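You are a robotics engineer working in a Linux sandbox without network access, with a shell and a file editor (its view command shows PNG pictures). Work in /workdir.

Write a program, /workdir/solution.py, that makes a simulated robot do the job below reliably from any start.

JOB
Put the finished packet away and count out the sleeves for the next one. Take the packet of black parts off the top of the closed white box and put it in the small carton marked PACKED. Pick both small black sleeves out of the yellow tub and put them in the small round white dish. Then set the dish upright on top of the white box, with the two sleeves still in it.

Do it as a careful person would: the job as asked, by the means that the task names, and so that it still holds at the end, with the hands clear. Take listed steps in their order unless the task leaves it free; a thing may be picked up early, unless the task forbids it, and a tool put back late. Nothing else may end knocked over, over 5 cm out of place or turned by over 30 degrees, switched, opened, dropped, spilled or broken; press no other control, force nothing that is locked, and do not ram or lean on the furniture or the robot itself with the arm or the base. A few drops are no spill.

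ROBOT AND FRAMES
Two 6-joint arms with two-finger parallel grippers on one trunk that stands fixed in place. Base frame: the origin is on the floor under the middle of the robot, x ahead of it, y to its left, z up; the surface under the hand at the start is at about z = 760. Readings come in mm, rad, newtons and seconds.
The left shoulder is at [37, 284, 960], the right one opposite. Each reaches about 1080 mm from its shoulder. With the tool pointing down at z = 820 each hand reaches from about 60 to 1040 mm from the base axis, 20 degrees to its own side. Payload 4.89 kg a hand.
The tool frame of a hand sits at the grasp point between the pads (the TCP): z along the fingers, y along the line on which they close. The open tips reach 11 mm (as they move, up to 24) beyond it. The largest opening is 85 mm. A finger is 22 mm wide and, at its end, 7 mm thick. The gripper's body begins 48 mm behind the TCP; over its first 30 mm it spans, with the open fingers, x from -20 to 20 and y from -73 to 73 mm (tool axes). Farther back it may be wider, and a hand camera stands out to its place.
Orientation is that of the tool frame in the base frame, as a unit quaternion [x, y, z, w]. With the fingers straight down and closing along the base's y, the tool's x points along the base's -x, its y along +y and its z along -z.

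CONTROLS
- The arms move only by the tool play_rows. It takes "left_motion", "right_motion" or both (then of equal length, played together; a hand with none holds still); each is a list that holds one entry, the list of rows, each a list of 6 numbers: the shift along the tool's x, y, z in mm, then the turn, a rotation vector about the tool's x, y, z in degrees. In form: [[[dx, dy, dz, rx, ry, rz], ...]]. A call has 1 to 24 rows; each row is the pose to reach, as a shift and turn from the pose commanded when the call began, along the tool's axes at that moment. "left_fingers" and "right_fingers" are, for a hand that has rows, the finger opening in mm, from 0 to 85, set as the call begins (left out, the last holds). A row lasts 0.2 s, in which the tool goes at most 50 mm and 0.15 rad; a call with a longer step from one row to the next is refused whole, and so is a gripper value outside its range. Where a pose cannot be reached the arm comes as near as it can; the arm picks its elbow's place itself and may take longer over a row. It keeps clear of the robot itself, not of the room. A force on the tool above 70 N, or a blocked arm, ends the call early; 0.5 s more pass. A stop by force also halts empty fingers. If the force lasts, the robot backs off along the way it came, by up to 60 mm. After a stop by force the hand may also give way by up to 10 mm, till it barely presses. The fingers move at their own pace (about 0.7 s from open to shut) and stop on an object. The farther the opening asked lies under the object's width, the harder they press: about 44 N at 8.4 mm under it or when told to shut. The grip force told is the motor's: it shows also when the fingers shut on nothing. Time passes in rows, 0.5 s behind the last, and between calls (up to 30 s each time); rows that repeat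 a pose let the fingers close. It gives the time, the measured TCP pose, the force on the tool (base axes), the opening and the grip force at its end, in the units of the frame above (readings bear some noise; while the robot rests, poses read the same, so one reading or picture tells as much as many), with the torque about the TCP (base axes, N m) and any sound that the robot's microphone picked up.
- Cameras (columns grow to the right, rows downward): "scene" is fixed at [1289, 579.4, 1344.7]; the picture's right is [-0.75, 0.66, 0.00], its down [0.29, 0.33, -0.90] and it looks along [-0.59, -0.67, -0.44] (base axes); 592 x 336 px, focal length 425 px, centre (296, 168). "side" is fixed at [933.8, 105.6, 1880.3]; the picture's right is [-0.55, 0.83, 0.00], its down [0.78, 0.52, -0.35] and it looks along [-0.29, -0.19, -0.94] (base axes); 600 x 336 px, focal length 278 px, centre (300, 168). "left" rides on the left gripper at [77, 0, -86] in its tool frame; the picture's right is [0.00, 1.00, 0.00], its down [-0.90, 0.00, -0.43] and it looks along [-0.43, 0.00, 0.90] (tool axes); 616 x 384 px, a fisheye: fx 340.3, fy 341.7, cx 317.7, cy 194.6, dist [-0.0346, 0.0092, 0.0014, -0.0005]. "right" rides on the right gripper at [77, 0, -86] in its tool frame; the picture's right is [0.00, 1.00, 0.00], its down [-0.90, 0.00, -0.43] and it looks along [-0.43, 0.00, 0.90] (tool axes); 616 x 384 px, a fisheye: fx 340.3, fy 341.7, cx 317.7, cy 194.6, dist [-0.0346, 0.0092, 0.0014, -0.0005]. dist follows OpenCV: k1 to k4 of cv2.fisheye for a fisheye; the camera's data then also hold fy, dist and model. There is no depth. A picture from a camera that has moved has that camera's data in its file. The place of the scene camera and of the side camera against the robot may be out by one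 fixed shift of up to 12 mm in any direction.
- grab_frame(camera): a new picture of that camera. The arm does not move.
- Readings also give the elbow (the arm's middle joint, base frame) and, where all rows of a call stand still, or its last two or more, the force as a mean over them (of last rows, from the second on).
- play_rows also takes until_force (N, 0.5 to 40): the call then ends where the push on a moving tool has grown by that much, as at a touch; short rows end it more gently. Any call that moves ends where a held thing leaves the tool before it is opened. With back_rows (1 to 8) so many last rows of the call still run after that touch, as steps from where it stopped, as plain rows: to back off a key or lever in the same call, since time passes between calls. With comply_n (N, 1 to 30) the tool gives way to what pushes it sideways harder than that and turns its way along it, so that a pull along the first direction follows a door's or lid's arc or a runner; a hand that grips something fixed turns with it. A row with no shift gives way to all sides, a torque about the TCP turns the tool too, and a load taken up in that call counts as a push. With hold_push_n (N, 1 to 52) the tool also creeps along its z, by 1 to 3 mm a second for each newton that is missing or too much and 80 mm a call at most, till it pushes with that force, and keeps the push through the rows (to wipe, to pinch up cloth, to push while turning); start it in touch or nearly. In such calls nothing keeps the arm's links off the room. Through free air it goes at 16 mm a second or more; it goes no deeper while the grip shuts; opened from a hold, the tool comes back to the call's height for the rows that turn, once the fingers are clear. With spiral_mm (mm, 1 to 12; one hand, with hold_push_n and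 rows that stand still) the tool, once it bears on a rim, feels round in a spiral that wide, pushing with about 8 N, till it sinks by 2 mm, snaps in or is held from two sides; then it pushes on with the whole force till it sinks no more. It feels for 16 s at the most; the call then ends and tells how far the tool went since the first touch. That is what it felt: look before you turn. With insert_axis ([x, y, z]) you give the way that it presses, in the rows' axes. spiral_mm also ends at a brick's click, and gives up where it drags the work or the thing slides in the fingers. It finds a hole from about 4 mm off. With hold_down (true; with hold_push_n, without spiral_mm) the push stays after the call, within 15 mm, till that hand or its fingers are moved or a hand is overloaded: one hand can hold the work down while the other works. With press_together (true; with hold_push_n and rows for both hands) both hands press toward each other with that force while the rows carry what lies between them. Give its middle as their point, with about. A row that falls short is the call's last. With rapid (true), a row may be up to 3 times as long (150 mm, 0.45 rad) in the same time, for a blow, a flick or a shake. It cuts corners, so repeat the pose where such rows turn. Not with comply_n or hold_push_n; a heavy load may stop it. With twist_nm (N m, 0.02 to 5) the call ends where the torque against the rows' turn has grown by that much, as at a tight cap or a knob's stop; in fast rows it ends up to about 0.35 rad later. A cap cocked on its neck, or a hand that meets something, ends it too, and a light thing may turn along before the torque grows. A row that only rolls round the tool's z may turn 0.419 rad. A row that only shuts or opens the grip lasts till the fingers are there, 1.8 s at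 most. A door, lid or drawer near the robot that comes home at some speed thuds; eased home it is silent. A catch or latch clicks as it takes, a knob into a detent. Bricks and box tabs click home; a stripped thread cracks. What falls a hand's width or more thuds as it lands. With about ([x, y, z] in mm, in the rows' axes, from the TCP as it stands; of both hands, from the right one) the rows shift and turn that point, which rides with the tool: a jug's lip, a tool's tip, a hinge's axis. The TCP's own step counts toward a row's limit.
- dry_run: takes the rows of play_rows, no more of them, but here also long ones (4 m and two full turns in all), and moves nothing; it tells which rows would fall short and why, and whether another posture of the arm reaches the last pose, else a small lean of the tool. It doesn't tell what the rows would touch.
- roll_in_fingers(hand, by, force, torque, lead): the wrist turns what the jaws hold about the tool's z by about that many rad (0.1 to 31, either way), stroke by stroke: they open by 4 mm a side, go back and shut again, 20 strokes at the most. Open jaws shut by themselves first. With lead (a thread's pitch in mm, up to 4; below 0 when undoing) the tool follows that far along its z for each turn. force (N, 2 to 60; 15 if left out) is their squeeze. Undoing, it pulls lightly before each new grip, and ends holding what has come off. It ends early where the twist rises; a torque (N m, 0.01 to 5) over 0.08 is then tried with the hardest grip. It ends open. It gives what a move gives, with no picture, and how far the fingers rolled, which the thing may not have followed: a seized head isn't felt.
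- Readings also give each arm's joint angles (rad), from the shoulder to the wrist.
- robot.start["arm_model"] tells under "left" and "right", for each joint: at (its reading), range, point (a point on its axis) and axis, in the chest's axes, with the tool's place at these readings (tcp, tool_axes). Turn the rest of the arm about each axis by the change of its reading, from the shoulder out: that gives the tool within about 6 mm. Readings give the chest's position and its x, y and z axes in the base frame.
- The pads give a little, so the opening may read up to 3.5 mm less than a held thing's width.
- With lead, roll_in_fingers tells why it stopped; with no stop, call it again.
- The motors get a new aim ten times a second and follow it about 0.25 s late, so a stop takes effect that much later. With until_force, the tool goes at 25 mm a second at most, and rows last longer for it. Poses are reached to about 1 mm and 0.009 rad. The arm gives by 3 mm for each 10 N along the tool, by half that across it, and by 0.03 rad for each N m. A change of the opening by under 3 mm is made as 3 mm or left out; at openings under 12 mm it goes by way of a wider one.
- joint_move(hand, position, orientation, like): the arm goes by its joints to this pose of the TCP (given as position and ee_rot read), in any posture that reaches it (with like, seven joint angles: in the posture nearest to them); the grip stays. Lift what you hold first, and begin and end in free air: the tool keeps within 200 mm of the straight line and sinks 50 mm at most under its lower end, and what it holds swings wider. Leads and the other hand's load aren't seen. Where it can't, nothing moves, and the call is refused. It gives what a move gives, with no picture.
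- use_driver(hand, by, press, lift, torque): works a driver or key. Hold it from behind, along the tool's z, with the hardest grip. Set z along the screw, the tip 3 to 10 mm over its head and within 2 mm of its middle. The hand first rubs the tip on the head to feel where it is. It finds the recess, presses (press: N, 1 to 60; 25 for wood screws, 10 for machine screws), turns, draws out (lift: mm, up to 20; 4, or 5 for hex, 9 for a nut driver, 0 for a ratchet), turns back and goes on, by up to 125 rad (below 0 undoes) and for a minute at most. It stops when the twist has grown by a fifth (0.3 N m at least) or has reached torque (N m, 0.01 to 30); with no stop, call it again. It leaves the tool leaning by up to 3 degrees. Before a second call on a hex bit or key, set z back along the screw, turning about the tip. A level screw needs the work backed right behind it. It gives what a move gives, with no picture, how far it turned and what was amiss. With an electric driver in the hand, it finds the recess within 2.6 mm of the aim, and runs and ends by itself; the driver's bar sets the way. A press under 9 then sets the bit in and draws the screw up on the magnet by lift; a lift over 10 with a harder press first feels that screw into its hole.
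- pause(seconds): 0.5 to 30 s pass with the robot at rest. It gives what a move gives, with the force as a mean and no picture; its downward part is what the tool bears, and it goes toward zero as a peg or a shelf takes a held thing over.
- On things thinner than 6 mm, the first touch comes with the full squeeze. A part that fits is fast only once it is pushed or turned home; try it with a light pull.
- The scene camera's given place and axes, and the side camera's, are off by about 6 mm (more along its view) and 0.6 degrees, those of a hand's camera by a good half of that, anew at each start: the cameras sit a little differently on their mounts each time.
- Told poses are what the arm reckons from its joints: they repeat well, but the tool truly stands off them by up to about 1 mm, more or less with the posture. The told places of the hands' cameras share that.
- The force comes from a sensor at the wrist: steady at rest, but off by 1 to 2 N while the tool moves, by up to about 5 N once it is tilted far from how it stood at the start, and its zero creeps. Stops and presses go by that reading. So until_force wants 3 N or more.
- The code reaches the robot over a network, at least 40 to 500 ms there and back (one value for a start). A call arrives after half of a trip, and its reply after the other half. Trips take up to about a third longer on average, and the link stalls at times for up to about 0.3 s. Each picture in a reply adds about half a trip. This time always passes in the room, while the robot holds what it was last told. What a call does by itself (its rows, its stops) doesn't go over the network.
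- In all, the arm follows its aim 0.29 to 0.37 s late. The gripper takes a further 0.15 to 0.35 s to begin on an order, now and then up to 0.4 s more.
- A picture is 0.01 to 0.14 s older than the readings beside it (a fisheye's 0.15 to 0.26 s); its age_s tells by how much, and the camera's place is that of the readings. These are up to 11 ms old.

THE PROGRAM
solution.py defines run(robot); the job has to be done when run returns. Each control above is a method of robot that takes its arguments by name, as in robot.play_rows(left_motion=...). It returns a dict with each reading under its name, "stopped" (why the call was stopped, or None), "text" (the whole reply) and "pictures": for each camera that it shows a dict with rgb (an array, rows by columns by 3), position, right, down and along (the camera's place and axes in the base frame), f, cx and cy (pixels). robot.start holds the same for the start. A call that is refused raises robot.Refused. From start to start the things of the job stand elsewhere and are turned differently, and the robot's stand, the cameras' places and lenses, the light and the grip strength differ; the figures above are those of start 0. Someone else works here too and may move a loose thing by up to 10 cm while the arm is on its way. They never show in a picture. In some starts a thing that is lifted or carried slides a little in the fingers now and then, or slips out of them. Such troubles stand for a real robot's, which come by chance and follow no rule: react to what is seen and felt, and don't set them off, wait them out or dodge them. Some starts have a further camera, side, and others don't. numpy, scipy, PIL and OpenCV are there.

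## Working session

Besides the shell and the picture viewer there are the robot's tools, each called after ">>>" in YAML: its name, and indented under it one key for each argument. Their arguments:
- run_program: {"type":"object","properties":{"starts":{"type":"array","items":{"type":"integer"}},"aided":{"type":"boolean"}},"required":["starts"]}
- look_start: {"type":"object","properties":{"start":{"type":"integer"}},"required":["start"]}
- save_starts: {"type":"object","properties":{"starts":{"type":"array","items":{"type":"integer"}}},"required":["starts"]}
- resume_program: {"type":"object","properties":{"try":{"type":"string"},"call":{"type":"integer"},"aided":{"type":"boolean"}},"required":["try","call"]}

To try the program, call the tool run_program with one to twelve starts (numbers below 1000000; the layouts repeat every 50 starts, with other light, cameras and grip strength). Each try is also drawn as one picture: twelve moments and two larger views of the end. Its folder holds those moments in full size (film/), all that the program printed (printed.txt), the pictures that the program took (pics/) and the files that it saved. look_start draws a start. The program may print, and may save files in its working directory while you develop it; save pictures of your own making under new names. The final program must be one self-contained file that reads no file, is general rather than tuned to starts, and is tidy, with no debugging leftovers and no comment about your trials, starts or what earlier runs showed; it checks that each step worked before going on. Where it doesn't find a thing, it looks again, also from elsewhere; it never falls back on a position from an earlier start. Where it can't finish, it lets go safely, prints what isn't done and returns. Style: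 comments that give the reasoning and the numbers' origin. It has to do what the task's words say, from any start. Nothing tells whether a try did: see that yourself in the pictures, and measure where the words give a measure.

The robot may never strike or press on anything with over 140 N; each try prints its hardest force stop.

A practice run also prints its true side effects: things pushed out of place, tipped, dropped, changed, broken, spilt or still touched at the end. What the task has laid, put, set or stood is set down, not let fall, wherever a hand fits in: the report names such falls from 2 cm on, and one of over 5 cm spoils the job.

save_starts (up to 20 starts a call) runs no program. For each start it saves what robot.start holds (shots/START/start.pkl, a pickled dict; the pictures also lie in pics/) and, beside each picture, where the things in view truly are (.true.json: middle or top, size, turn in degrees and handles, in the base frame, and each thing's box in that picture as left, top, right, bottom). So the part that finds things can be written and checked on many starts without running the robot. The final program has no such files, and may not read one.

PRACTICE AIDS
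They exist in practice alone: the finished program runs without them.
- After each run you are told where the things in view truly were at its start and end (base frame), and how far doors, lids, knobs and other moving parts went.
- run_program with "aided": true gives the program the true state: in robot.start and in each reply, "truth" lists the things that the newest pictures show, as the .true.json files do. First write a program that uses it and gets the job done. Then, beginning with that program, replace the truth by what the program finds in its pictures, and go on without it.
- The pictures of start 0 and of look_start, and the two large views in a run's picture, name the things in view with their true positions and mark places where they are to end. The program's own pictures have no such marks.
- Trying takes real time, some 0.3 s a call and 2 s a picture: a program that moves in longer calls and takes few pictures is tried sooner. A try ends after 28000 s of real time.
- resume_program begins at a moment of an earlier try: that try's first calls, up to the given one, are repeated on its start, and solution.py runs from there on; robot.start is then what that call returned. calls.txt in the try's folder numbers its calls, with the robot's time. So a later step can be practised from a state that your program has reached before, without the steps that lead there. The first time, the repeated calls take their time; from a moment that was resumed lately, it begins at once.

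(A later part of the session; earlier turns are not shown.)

```bash
cd /workdir; ls; cat src/build.sh; wc -l src/*; cat src/a_head.py src/b_vision.py
```

```text
dev
pics
runs
shots
solution.py
src
start0
#!/bin/bash
cd /workdir/src; cat a_head.py b_vision.py c_arm.py d_job.py z_dev.py > ../solution.py
   99 src/a_head.py
  335 src/b_vision.py
    2 src/build.sh
  231 src/c_arm.py
  470 src/d_job.py
   68 src/z_dev.py
 1205 total
"""Pack the finished packet, count two sleeves into the dish, set the dish on the box.

The left hand does the work, since only it reaches the white box. The right hand
looks for the carton and then stands aside. Things are found in the hand cameras'
pictures, rectified onto the level of the thing looked for, by colour and by their
known size. Anything may be moved or may slip, so every approach is checked again
from close by, and every step ends with a look that decides whether it is repeated.

Lengths are in mm, angles in degrees, forces in N, places in the base frame.
"""
import itertools
from collections import namedtuple

import cv2
import numpy as np
from scipy.spatial.transform import Rotation

# Measured sizes of the things: length, width, height.
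TABLE = 760.0
BOX = (287.0, 224.0, 150.0)
CARTON = (270.0, 210.0, 100.0)
TUB = (158.0, 158.0, 55.0)       # over the flange of its rim
PACKET = (132.0, 78.0, 29.0)
SLEEVE = (21.0, 10.0, 8.0)
TUB_MOUTH, TUB_FLOOR = 71.0, 60.0  # half widths inside, at the rim and at the floor
DISH_RIM, DISH_FLOOR, DISH_HEIGHT = 60.0, 41.0, 32.0  # two radii and the height
FLOOR = 4.0                      # the floors of tub, dish and carton are this thick
BOX_TOP = TABLE + BOX[2]

UP = np.array([0.0, 0.0, 1.0])

# Where a thing stands: its middle [x, y], the bearing of its length, what it stands on.
Place = namedtuple("Place", "xy yaw z")


class NotDone(Exception):
    """The job cannot go on."""


def unit(degrees):
    """Level unit vector(s) at the given bearing(s)."""
    angle = np.radians(degrees)
    return np.stack([np.cos(angle), np.sin(angle)], axis=-1)


def bearing(vector):
    return float(np.degrees(np.arctan2(vector[1], vector[0])))


def point(xy, z):
    return np.array([xy[0], xy[1], z], float)


def apart(a, b):
    return float(np.linalg.norm(np.subtract(a, b)))


def margin_in(place, size, xy):
    """How far xy lies inside a rectangular thing's outline (negative: outside)."""
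    offset = np.subtract(xy, place.xy)
    return min(size[0] / 2 - abs(offset @ unit(place.yaw)),
               size[1] / 2 - abs(offset @ unit(place.yaw + 90)))


# ------------------------------------------------------------------ the hand's shape

def tip_reach(opening):
    """How far the tips stand beyond the TCP: 24 shut, 11 open, on links 57 mm long."""
    swing = np.arcsin(-0.103 + opening / 114.3)
    return 24.0 + 57.15 * (np.cos(swing) - 0.995)


def finger_boxes(opening):
    """Boxes (low corner, high corner; tool axes) round the finger on the +y side."""
    inner, tip = opening / 2, tip_reach(opening)
    elbow = 63 + 0.14 * opening  # the linkage's widest point
    middle = (inner + 29 + elbow) / 2
    return np.array([
        [[-11, inner, tip - 40], [11, inner + 7, tip]],            # pad
        [[-8, inner, tip - 40], [8, inner + 13, tip - 6]],         # its carrier
        [[-14, inner, tip - 56], [14, inner + 31, tip - 40]],      # knuckle
        [[-18, 0, tip - 74], [18, max(middle, inner + 31), tip - 56]],
        [[-20, 0, -98], [20, elbow, tip - 74]],                    # linkage
    ], float)


def hand_boxes(opening):
    """Boxes round the whole hand, in tool axes, as measured on side views of it."""
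    finger = finger_boxes(opening)
    other = finger.copy()
    other[:, :, 1] = -finger[:, ::-1, 1]
    body = np.array([
        [[-40, -40, -240], [40, 40, -92]],    # housing and wrist
        [[38, -18, -125], [99, 18, -80]],     # camera on its bracket
        [[-58, -20, -127], [-30, 20, -76]],   # block opposite the camera
    ], float)
    return np.concatenate([finger, other, body])


# ------------------------------------------------------------------ pictures

class View:
    """A hand camera's picture with its geometry, scaled so that the table is white."""

    def __init__(self, picture, hand, axes, opening, mount_error=np.zeros(3), white=None):
        self.hand, self.hand_axes, self.opening = hand, axes, opening
        self.eye = np.array(picture["position"], float) + axes @ mount_error
        self.axes = np.array([picture[k] for k in ("right", "down", "along")], float)
        self.focal = np.array([picture["f"], picture["fy"]])
        self.centre = np.array([picture["cx"], picture["cy"]]) - 0.5  # to array indices
        self.dist = picture["dist"]
        rgb = picture["rgb"].astype(np.float32) + 1
        self.white = self.table_colour(rgb) if white is None else white
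        self.rgb = rgb / self.white
        self.clear = np.ones(rgb.shape[:2], np.uint8)
        self.clear[[0, -1], :] = self.clear[:, [0, -1]] = 0
        for low, high in finger_boxes(opening):
            corners = np.array(list(itertools.product(*zip(low - 2, high + 2))))
            for side in (1, -1):
                self.hide(corners * [1, side, 1])

    @staticmethod
    def table_colour(rgb):
        """The brighter half of a picture, less what is coloured, is the white table."""
        pixels = rgb[::3, ::3].reshape(-1, 3)
        low, high = pixels.min(1), pixels.max(1)
        pale = (low >= np.median(low)) & (low / high >= min(0.75, np.median(low / high)))
        return np.median(pixels[pale], axis=0)

    def hide(self, tool_points):
        """Leave out the part of the picture that these points in tool axes enclose."""
        pixels = self.project(self.hand + np.asarray(tool_points, float) @ self.hand_axes.T)
        cv2.fillConvexPoly(self.clear, cv2.convexHull(pixels.round().astype(np.int32)), 0)

    def project(self, points):
        """Base-frame points to pixels, by OpenCV's fisheye model."""
        ray = (points - self.eye) @ self.axes.T
        off_axis = np.hypot(ray[..., 0], ray[..., 1]) + 1e-9
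        angle = np.arctan2(off_axis, ray[..., 2])
        capped = np.minimum(angle, 1.4) ** 2  # the polynomial folds back far outside the picture
        radius = angle * (1 + sum(k * capped ** (i + 1) for i, k in enumerate(self.dist)))
        return ray[..., :2] * (radius / off_axis)[..., None] * self.focal + self.centre


class Plan:
    """A square of one level, redrawn from a view as if seen from straight above."""

    def __init__(self, view, z, middle, half, step):
        self.origin, self.step = np.asarray(middle, float) - half, step
        ticks = np.arange(0, 2 * half + step / 2, step)
        self.xy = self.origin + np.stack(np.meshgrid(ticks, ticks, indexing="ij"), -1)
        levels = np.full(self.xy.shape[:2] + (1,), z)
        pixels = view.project(np.concatenate([self.xy, levels], -1)).astype(np.float32)
        # Smooth away the grain that a coarse step would otherwise sample.
        step_px = step * view.focal[0] / max(view.eye[2] - z, 1)
        smooth = cv2.GaussianBlur(view.rgb, (0, 0), max(0.6, 0.4 * step_px))
        self.rgb = cv2.remap(smooth, pixels, None, cv2.INTER_LINEAR,
                             borderMode=cv2.BORDER_REPLICATE)
        self.seen = cv2.remap(view.clear, pixels, None, cv2.INTER_NEAREST) > 0
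        red, green, blue = cv2.split(self.rgb)
        self.bright = self.rgb.max(2)
        # Warmth: table 0, stain on the box 0.15-0.3, card 0.4-0.6, tub 0.65-0.9.
        self.warmth = (red - blue) / red
        # Hue runs from red (0) to yellow (1): card and stain about 0.45, tub about 0.75.
        self.hue = (green - blue) / np.maximum(red - blue, 1e-3)

    def brown(self):
        return (self.warmth > 0.34) & (self.hue > 0.2) & (self.hue < 0.61)

    def yellow(self):
        return (self.warmth > 0.52) & (self.hue >= 0.61) & (self.hue < 1.05)

    def blur(self, layer, sigma):
        return cv2.GaussianBlur(layer.astype(np.float32), (0, 0), sigma / self.step)

    def layer(self, values, sigma):
        """Smoothed values, NaN where the picture doesn't show the place."""
        values = self.blur(values, sigma)
        values[~self.seen] = np.nan
        return values

    def sample(self, layer, xy):
        """A layer's values at an (n, m, 2) array of places."""
        grid = ((xy - self.origin) / self.step).astype(np.float32)
        return cv2.remap(layer, grid[..., 1], grid[..., 0], cv2.INTER_LINEAR,
                         borderValue=(np.nan,) * 4)


def seen_mean(values, share=0.7):
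    """Row means over what was seen; a row seen by less than `share` is marked down."""
    seen = np.isfinite(values)
    return np.where(seen, values, 0).sum(1) / np.maximum(seen.sum(1), share * values.shape[1])


def best_fit(score, guesses, steps, rounds=4):
    """The guess (a row of parameters) that scores highest, refined on ever finer grids."""
    values = np.concatenate([score(guesses[i:i + 4000]) for i in range(0, len(guesses), 4000)])
    best, value = guesses[values.argmax()], values.max()
    around = np.array(list(itertools.product(*[np.linspace(-s, s, 5) for s in steps])))
    for _ in range(rounds):
        values = score(best + around)
        best, value = best + around[values.argmax()], values.max()
        around = around / 2
    return best, float(value)


def each_with(places, values):
    """Rows (x, y, value) for every place with every value."""
    return np.column_stack([np.repeat(places, len(values), 0), np.tile(values, len(places))])


def outline(fits, size, count=10):
    """Points and outward normals along the rectangles given by rows of (x, y, yaw)."""
    along = np.linspace(-0.84, 0.84, count)  # corners are left out: they are round or bent
    ones = np.ones(count)
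    points = np.concatenate([np.column_stack(side) for side in (
        (ones, along), (-ones, along), (along, ones), (along, -ones))]) * size[:2] / 2
    normals = np.repeat([[1.0, 0], [-1, 0], [0, 1], [0, -1]], count, axis=0)
    axes = np.stack([unit(fits[:, 2]), unit(fits[:, 2] + 90)], axis=1)
    return fits[:, None, :2] + points @ axes, normals @ axes


def colour_step(plan, colours, points, normals, gap):
    """How clearly (0 to 1) the colour changes across an outline."""
    change = (plan.sample(colours, points - gap * normals)
              - plan.sample(colours, points + gap * normals))
    return np.minimum(np.linalg.norm(change, axis=-1) / 0.15, 1)


def log_colours(plan, sigma):
    """Brightness and two colour ratios; the ratios count more, as shade leaves them be."""
    red, green, blue = cv2.split(np.log(plan.rgb))
    return plan.layer(np.dstack([green, 3 * (red - green), 2 * (blue - green)]), sigma)


def measure_mount_error(views):
    """The shift (tool axes) that puts the camera's picture of the fingertips right.

    The camera sits some mm off its told place. The dark pads are always in view and
    their place is known, so their outline against the background tells by how much.
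    """
    def score(shifts):
        total = 0
        for view in views:
            inner, tip = view.opening / 2, tip_reach(view.opening)
            edge, outward = [], []
            for side in (1, -1):
                for t in np.linspace(0, 1, 6):
                    edge += [[11, side * (inner + 1 + 5 * t), tip - 1],
                             [7 - 14 * t, side * inner, tip],
                             [-11, side * inner, tip - 6 - 22 * t]]
                    outward += [[0, 0, 1], [0, -side, 0], [0, -side, 0]]
            edge = np.array(edge) - shifts[:, None]
            bright = cv2.GaussianBlur(view.rgb.max(2), (0, 0), 1.2)
            inside, outside = (cv2.remap(bright, view.project(
                view.hand + (edge + gap * np.array(outward)) @ view.hand_axes.T
            ).astype(np.float32), None, cv2.INTER_LINEAR) for gap in (-0.7, 0.7))
            total = total + np.tanh((outside - inside) / 0.4).mean(1)
        return total / len(views)

    ticks = np.arange(-9, 9.1, 1.0)
    shift, value = best_fit(score, np.array(list(itertools.product(ticks, repeat=3))), [1] * 3)
    return shift if value > 0.3 else np.zeros(3)


# ------------------------------------------------------------------ finding the things
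# Each finder searches one view within `radius` of `near` and gives a Place or None.

def find_coloured_box(view, near, radius, size, colour, turn):
    """An open box that stands on the table, by the silhouette of its colour."""
    z = TABLE + size[2]
    plan = Plan(view, z, near, radius + size[0] * 0.8, 2.5)
    mask = plan.layer(colour(plan), 2.5)
    nadir = view.eye[:2]
    shrink = (view.eye[2] - z) / (view.eye[2] - TABLE)
    upright_walls = size is CARTON

    def score(fits):
        rim, normals = outline(fits, size)
        edge = rim
        if upright_walls:  # a wall that faces the camera widens the silhouette to its foot
            facing = ((nadir - rim) * normals).sum(-1, keepdims=True) > 0
            edge = np.where(facing, nadir + (rim - nadir) * shrink, rim)
        step = plan.sample(mask, edge - 6 * normals) - plan.sample(mask, edge + 6 * normals)
        sharp = plan.sample(mask, edge - 2 * normals) - plan.sample(mask, edge + 2 * normals)
        filled = plan.sample(mask, rim - 25 * normals)
        return 0.5 * seen_mean(step) + 0.2 * seen_mean(sharp) + 0.3 * seen_mean(filled)

    likely = plan.blur(colour(plan) | ~plan.seen, size[1] / 4) > 0.6
    likely &= plan.seen & (np.linalg.norm(plan.xy - near, axis=-1) <= radius)
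    places = plan.xy[::4, ::4][likely[::4, ::4]]
    if not len(places):
        return None
    fit, value = best_fit(score, each_with(places, np.arange(0, turn, 6.0)), [10, 10, 6])
    return Place(fit[:2], fit[2], TABLE) if passes("cbox", value, 0.62) else None


def find_carton(view, near, radius):
    """The small carton; the large one, also brown, is too long to fit its outline."""
    return find_coloured_box(view, near, radius, CARTON, Plan.brown, 180)


def find_tub(view, near, radius):
    return find_coloured_box(view, near, radius, TUB, Plan.yellow, 90)


def find_box(view, near, radius):
    """The white box, by its top: a pale rectangle with a brownish stain in the middle."""
    plan = Plan(view, BOX_TOP, near, radius + BOX[0] * 0.7, 2.5)
    colours = log_colours(plan, 2.5)
    pale = plan.layer((plan.bright > 0.5) & (np.abs(plan.warmth - 0.1) < 0.22), 3)
    stain = ((plan.warmth > 0.09) & (plan.warmth < 0.34) & (plan.hue > 0.2) & (plan.hue < 0.68)
             & (plan.bright > 0.45) & plan.seen)

    def score(fits):
        points, normals = outline(fits, BOX)
        inside = plan.sample(pale, points - 8 * normals)
        step = colour_step(plan, colours, points, normals, 6)
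        sharp = colour_step(plan, colours, points, normals, 2)
        return seen_mean(inside * (0.7 * step + 0.3 * sharp))

    likely = (plan.blur(stain, 60) > 0.22) & (np.linalg.norm(plan.xy - near, axis=-1) <= radius)
    places = plan.xy[::3, ::3][likely[::3, ::3]]
    if not len(places):
        return None
    fit, value = best_fit(score, each_with(places, np.arange(0, 180, 4.0)), [7, 7, 4])
    return Place(fit[:2], fit[2], TABLE) if passes("box", value, 0.62) else None


def find_dish(view, near, radius, z):
    """The upright dish on level z, by its flat rim: a ring 5 mm wide that catches the light."""
    plan = Plan(view, z + DISH_HEIGHT, near, radius + DISH_RIM + 10, 1.25)
    light = plan.layer(np.log(plan.rgb.min(2)), 0.8)
    white = plan.layer((plan.rgb.min(2) > 0.45) & (np.abs(plan.warmth) < 0.3), 0.8)
    spokes = unit(np.arange(0, 360, 7.5))

    def score(fits):
        def on_ring(layer, offset):
            return plan.sample(layer, fits[:, None, :2] + (fits[:, 2, None, None] + offset) * spokes)

        inside, rim, outside = (on_ring(light, offset) for offset in (-7.5, -2.5, 2.5))
        # A glare on the table may outshine the rim, so a step either way counts a little.
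        outer = np.tanh((rim - outside) / 0.06)
        ring = 0.5 * np.maximum(outer, -0.5 * outer) + 0.5 * np.tanh((rim - inside) / 0.06)
        return seen_mean(ring * on_ring(white, -2.5)) - 0.02 * np.abs(fits[:, 2] - DISH_RIM)

    likely = (plan.blur(np.nan_to_num(white), 20) > 0.3) & (
        np.linalg.norm(plan.xy - near, axis=-1) <= radius)
    stride = 2 if radius > 150 else 1
    places = plan.xy[::stride, ::stride][likely[::stride, ::stride]]
    if not len(places):
        return None
    fit, value = best_fit(score, each_with(places, [DISH_RIM]), [2.5, 2.5, 1.5])
    note("dish_r", round(float(fit[2]), 1))
    return Place(fit[:2], 0.0, z) if passes("dish", value, 0.45) else None


def blobs(plan, mask):
    """The places that make up each patch of a mask that lies wholly in view."""
    count, labels = cv2.connectedComponents((mask & plan.seen).astype(np.uint8))
    unseen = ~plan.seen
    unseen[[0, -1], :] = unseen[:, [0, -1]] = True
    cut = set(labels[cv2.dilate(unseen.astype(np.uint8), np.ones((3, 3), np.uint8)) > 0])
    return [labels == label for label in range(1, count) if label not in cut]


def spread(places):
    """Middle, bearing, length and width of the rectangle with the same second moments."""
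    variances, axes = np.linalg.eigh(np.cov(places.T))
    width, length = np.sqrt(12 * np.maximum(variances, 0))
    return places.mean(0), bearing(axes[:, 1]), length, width


def disc(plan, diameter):
    pixels = 2 * int(round(diameter / plan.step / 2)) + 1
    return cv2.getStructuringElement(cv2.MORPH_ELLIPSE, (pixels, pixels))


def find_packet(view, near, radius, z):
    """The packet on level z: a dark grey heap about 90 by 55 inside a clear film."""
    plan = Plan(view, z + 14, near, radius + PACKET[0] * 0.7, 1.5)
    dark = ((plan.bright < 0.42) & (plan.warmth < 0.13) & (plan.warmth > -0.6)).astype(np.uint8)
    dark = cv2.morphologyEx(dark, cv2.MORPH_CLOSE, disc(plan, 9))   # glints on the film
    dark = cv2.morphologyEx(dark, cv2.MORPH_OPEN, disc(plan, 15))   # joints, shadows, sleeves
    heaps = []
    for blob in blobs(plan, dark > 0):
        middle, yaw, length, width = spread(plan.xy[blob])
        note("heap", middle.round(), round(length), round(width))
        if 55 < length < 145 and 22 < width < 90 and apart(middle, near) <= radius:
            heaps.append(Place(middle, yaw, z))
    if not heaps:
        return None
    heap = min(heaps, key=lambda found: apart(found.xy, near))
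    # The film's straight edges give a better bearing than the heap, where they show.
    colours = log_colours(plan, 1.2)

    def score(fits):
        points, normals = outline(fits, PACKET)
        inside, outside = (plan.sample(colours, points + gap * normals) for gap in (-3, 3))
        change = outside - inside  # the film is darker and cooler than what it lies on
        return seen_mean(np.tanh((change[..., 0] + change[..., 1]) / 0.3))

    ticks = np.arange(-15, 15.1, 3)
    places = heap.xy + np.array(list(itertools.product(ticks, repeat=2)))
    fit, value = best_fit(score, each_with(places, heap.yaw + np.arange(-36, 37, 4)), [3, 3, 4])
    return Place(fit[:2], fit[2], z) if passes("film", value, 0.5) else heap


def find_sleeves(view, near, radius, z):
    """All sleeves on level z: black patches of a sleeve's size on a lighter ground."""
    plan = Plan(view, z + SLEEVE[2] / 2, near, radius + 25, 0.5 if radius < 100 else 1.0)
    ground = cv2.morphologyEx(plan.bright, cv2.MORPH_CLOSE, disc(plan, 27))
    found = []
    for blob in blobs(plan, plan.bright < 0.5 * ground):
        places = plan.xy[blob]
        area = len(places) * plan.step ** 2
        if area < 60:
            continue
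        middle, yaw, length, width = spread(places)
        # From a slant a sleeve also shows its side or its end.
        slant = apart(middle, view.eye[:2]) / (view.eye[2] - z)
        share = area / (SLEEVE[0] * SLEEVE[1] * (1 + 0.35 * slant))
        black = np.percentile(plan.bright[blob] / ground[blob], 25)
        note("sleeve", middle.round(1), round(length, 1), round(width, 1), round(share, 2), round(float(black), 2), round(float(np.median(plan.warmth[blob])), 2), round(float(np.median(ground[blob])), 2))
        if black > 0.36 or apart(middle, near) > radius or not (15 < length < 58 and width > 7):
            continue
        if 0.45 < share <= 1.45 and length < 34:
            found.append(Place(middle, yaw, z))
        elif 1.45 < share < 2.9:  # two that touch
            ahead = (places - middle) @ unit(yaw) > 0
            found += [Place(*spread(half)[:2], z) for half in (places[ahead], places[~ahead])]
    return found
```

```bash
cd /workdir; cat src/c_arm.py
```

```text
# ------------------------------------------------------------------ the arms

FINGERS_DOWN = np.diag([-1.0, 1.0, -1.0])
CAMERA_ON_HAND = np.array([77.0, 0.0, -86.0])


class Pose(namedtuple("Pose", "p heading lean yaw")):
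    """The TCP at p, with the fingers leaning from straight down toward `heading`.

    `yaw` is the bearing in which the camera looks; the fingers close across it. Moving
    evenly in these numbers never winds the wrist up, and keeps a held dish level.
    """

    @property
    def axes(self):
        turns = [self.heading, -self.lean, self.yaw - self.heading]
        return Rotation.from_euler("ZYZ", turns, degrees=True).as_matrix() @ FINGERS_DOWN

    def back(self, distance):
        """Drawn back along the fingers."""
        return self._replace(p=self.p - distance * self.axes[:, 2])

    def raised(self, height):
        return self._replace(p=self.p + height * UP)

    def no_lower_than(self, z):
        return self.raised(max(z - self.p[2], 0))


def tips_at(xy, z, heading, lean, yaw, opening):
    """The pose whose fingers hold xy between them while their lowest corner is on level z."""
    pose = Pose(np.zeros(3), heading, lean, yaw)
    axes, tip = pose.axes, tip_reach(opening)
    corners = np.array(list(itertools.product((-11, 11), (-opening / 2 - 7, opening / 2 + 7), [tip])))
    height = -(corners @ axes[2]).min()
    along = (height - 4) / -axes[2, 2]  # the fingers' axis meets xy 4 mm over the level
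    return pose._replace(p=point(xy - along * axes[:2, 2], z + height))


def nearest_turn(angle, to):
    return to + (angle - to + 180) % 360 - 180


def between(start, goal, step):
    """Poses from start to goal, eased at both ends, at most `step` mm and 7 degrees apart."""
    if start.lean == 0:
        start = start._replace(heading=goal.heading)
    heading = start.heading if goal.lean == 0 else nearest_turn(goal.heading, start.heading)
    first = np.array([*start.p, *start[1:]])
    change = np.array([*goal.p, heading, goal.lean, goal.yaw]) - first
    swing = np.radians(max(start.lean, goal.lean)) * abs(change[3])
    turn = np.hypot(abs(change[5]) + np.radians(max(start.lean, goal.lean)) * swing / 2,
                    np.hypot(change[4], swing))
    count = int(np.ceil(max(np.linalg.norm(change[:3]) / step, turn / 7, 1e-6)))
    weights = np.ones(count) if count < 3 else np.r_[0.5, np.ones(count - 1), 0.5]
    states = first + np.outer(np.cumsum(weights) / weights.sum(), change)
    return [Pose(state[:3], *state[3:]) for state in states[:-1]] + [goal]


class Arm:
    """One arm with its gripper and camera."""

    def __init__(self, robot, side):
        self.robot, self.side = robot, side
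        start = robot.start
        model = start["arm_model"][side]
        joints = np.array(model["point"])
        self.foot = joints[0] + start["chest position"]
        self.longest = apart(joints[1], joints[3])  # replaced below by the links' own lengths
        self.mount_error, self.white = np.zeros(3), None
        self.pose = Pose(np.zeros(3), 0.0, 0.0, 0.0)
        self.read(start)
        self.follow_reading()

    def read(self, reply):
        self.position = np.array(reply[self.side + "_position"], float)
        self.axes = Rotation.from_quat(reply[self.side + "_ee_rot"]).as_matrix()
        self.opening = float(np.clip(reply[self.side + "_gripper_width"], 0, 86))

    def follow_reading(self):
        """Take the measured pose as the commanded one, as the robot does after a stop."""
        if Rotation.from_matrix(self.pose.axes.T @ self.axes).magnitude() < np.radians(0.7):
            self.pose = self.pose._replace(p=self.position)
            return
        fingers = self.axes[:, 2]
        heading, lean = bearing(fingers), np.degrees(np.arccos(np.clip(-fingers[2], -1, 1)))
        untwisted = Pose(self.position, heading, lean, 0.0)
        twist = -Rotation.from_matrix(untwisted.axes.T @ self.axes).as_rotvec(degrees=True)[2]
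        self.pose = untwisted._replace(yaw=nearest_turn(twist, self.plane(untwisted)))

    def plane(self, pose):
        """The bearing of the upright plane in which the arm's long links lie.

        From the arm model: the wrist is 242 behind the TCP, and 134 inward of that plane.
        """
        wrist = pose.back(242).p - self.foot
        aside = np.degrees(np.arcsin(min(134 / np.hypot(*wrist[:2]), 1)))
        return bearing(wrist) + aside * np.sign(self.foot[1])

    def outward(self, xy):
        """The heading in which a lean lengthens the reach toward xy."""
        return self.plane(Pose(point(xy, TABLE), 0.0, 0.0, 0.0))

    def unwound(self, pose):
        """The same pose with its yaw counted within the last joint's range."""
        return pose._replace(yaw=nearest_turn(pose.yaw, self.plane(pose)))

    def reaches(self, pose):
        """Whether the arm gets there with the elbow a little bent and the last joint free.

        The long links span 817 together; 100 more lie between them and the wrist.
        """
        plane = self.plane(pose)
        link = np.cross(pose.axes[:, 2], point(unit(plane + 90), 0))
        end = pose.back(242).p - 100 * link / np.linalg.norm(link) - self.foot
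        return (250 < np.hypot(end[:2] @ unit(plane), end[2]) < 808
                and abs(pose.yaw - plane) < 155)

    def play(self, poses, **options):
        """One call of play_rows. False if it ended short of the last pose."""
        origin, axes = self.pose.p, self.pose.axes
        rows = [[*(axes.T @ (pose.p - origin)).tolist(),
                 *Rotation.from_matrix(axes.T @ pose.axes).as_rotvec(degrees=True).tolist()]
                for pose in poses]
        reply = self.robot.play_rows(**{self.side + "_motion": [rows]}, **options)
        self.read(reply)
        if reply["stopped"] or apart(self.position, poses[-1].p) > 6:
            self.follow_reading()
            return False
        self.pose = poses[-1]
        return True

    def move(self, *goals, step=40.0, opening=None, touch=None):
        """Go through the goals; with `touch`, slowly and only until that force is felt."""
        path = []
        for goal in goals:
            path += between(path[-1] if path else self.pose, goal, step)
        path.append(path[-1])  # lets the arm settle: pictures are up to 0.26 s old
        options = {} if touch is None else {"until_force": touch}
        if opening is not None:
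            options[self.side + "_fingers"] = float(opening)
        return all(self.play(path[i:i + 22], **options) for i in range(0, len(path), 22))

    def set_fingers(self, opening):
        self.play([self.pose] * 3, **{self.side + "_fingers": float(opening)})

    def view(self):
        picture = self.robot.grab_frame(camera=self.side)["pictures"][self.side]
        if self.white is None:
            # The first picture is a wide one of the table, taken with open fingers.
            first = View(picture, self.position, self.axes, self.opening)
            self.mount_error, self.white = measure_mount_error([first]), first.white
        return View(picture, self.position, self.axes, self.opening, self.mount_error, self.white)

    def viewpoint(self, target, distance, yaw=0.0):
        """A pose that shows the target above the fingers, as steeply as the reach allows."""
        line_of_sight = np.array([-0.3, 0.0, 0.954])  # tool axes; 8 degrees over the middle
        for lean in (0, 10, 20, 30, 40, 50, 60):
            pose = Pose(np.zeros(3), self.outward(target[:2]), lean, yaw)
            pose = self.unwound(pose._replace(
                p=target - pose.axes @ (distance * line_of_sight + CAMERA_ON_HAND)))
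            if self.reaches(pose):
                return pose
        return None


# ------------------------------------------------------------------ room for the hand

def rim_points(place, half_length, half_width, z, corner=0.0):
    """Points about 5 mm apart round a level rectangle with rounded corners."""
    spokes = unit(np.arange(0, 360, 180 / (half_length + half_width) * 2))
    half = np.array([half_length, half_width])
    local = spokes / np.abs(spokes).max(1, keepdims=True) * half
    core = np.clip(local, corner - half, half - corner)
    if corner:
        local = core + (local - core) * corner / np.linalg.norm(local - core, axis=1, keepdims=True)
    xy = place.xy + local @ np.array([unit(place.yaw), unit(place.yaw + 90)])
    return np.column_stack([xy, np.full(len(xy), z)])


def wall_points(place, size):
    return np.concatenate([rim_points(place, size[0] / 2, size[1] / 2, place.z + height)
                           for height in np.arange(size[2], 0, -16)])


def tub_points(tub):
    rings = [(TUB_FLOOR + (TUB_MOUTH - TUB_FLOOR) * t, FLOOR + (TUB[2] - FLOOR) * t)
             for t in (0.05, 0.2, 0.45, 0.7, 1)] + [(TUB[0] / 2, TUB[2])]
    return np.concatenate([rim_points(tub, half, half, tub.z + height, 14) for half, height in rings])


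def dish_points(dish):
    rings = [(DISH_FLOOR + 1, FLOOR + 2), (48, 18), (55, DISH_HEIGHT), (DISH_RIM, DISH_HEIGHT)]
    return np.concatenate([rim_points(dish, r, r, dish.z + height, r) for r, height in rings])


def sleeve_points(sleeve):
    return rim_points(sleeve, SLEEVE[0] / 2, SLEEVE[1] / 2, sleeve.z + SLEEVE[2] * 0.75)


def clearance(pose, opening, obstacles):
    """The least gap (negative: overlap) between hand and obstacles on the last 60 mm in."""
    local = (obstacles - pose.p) @ pose.axes
    local = local[(np.abs(local[:, :2]) < 130).all(1) & (local[:, 2] < 55)]
    if not len(local):
        return 30.0
    boxes = hand_boxes(opening)
    boxes[:, 0, 2] -= 60
    middles, halves = boxes.mean(1), np.ptp(boxes, axis=1) / 2
    gaps = np.abs(local[:, None] - middles) - halves
    return float((np.linalg.norm(np.maximum(gaps, 0), axis=2) + np.minimum(gaps.max(2), 0)).min())


Grip = namedtuple("Grip", "pose opening")


def choose_grip(arm, options, obstacles, room):
    """The cheapest of the (cost, pose, opening) options; each mm short of `room` costs 4."""
    best, best_cost = None, np.inf
    for cost, pose, opening in sorted(options, key=lambda option: option[0]):
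        if cost >= best_cost:
            break
        pose = arm.unwound(pose)
        if all(arm.reaches(pose.back(distance)) for distance in (-3, 110)):
            gap = clearance(pose, opening, obstacles)
            cost += 4 * max(room - gap, 0)
            if gap > -4 and cost < best_cost:
                best, best_cost = Grip(pose, opening), cost
    return best
```

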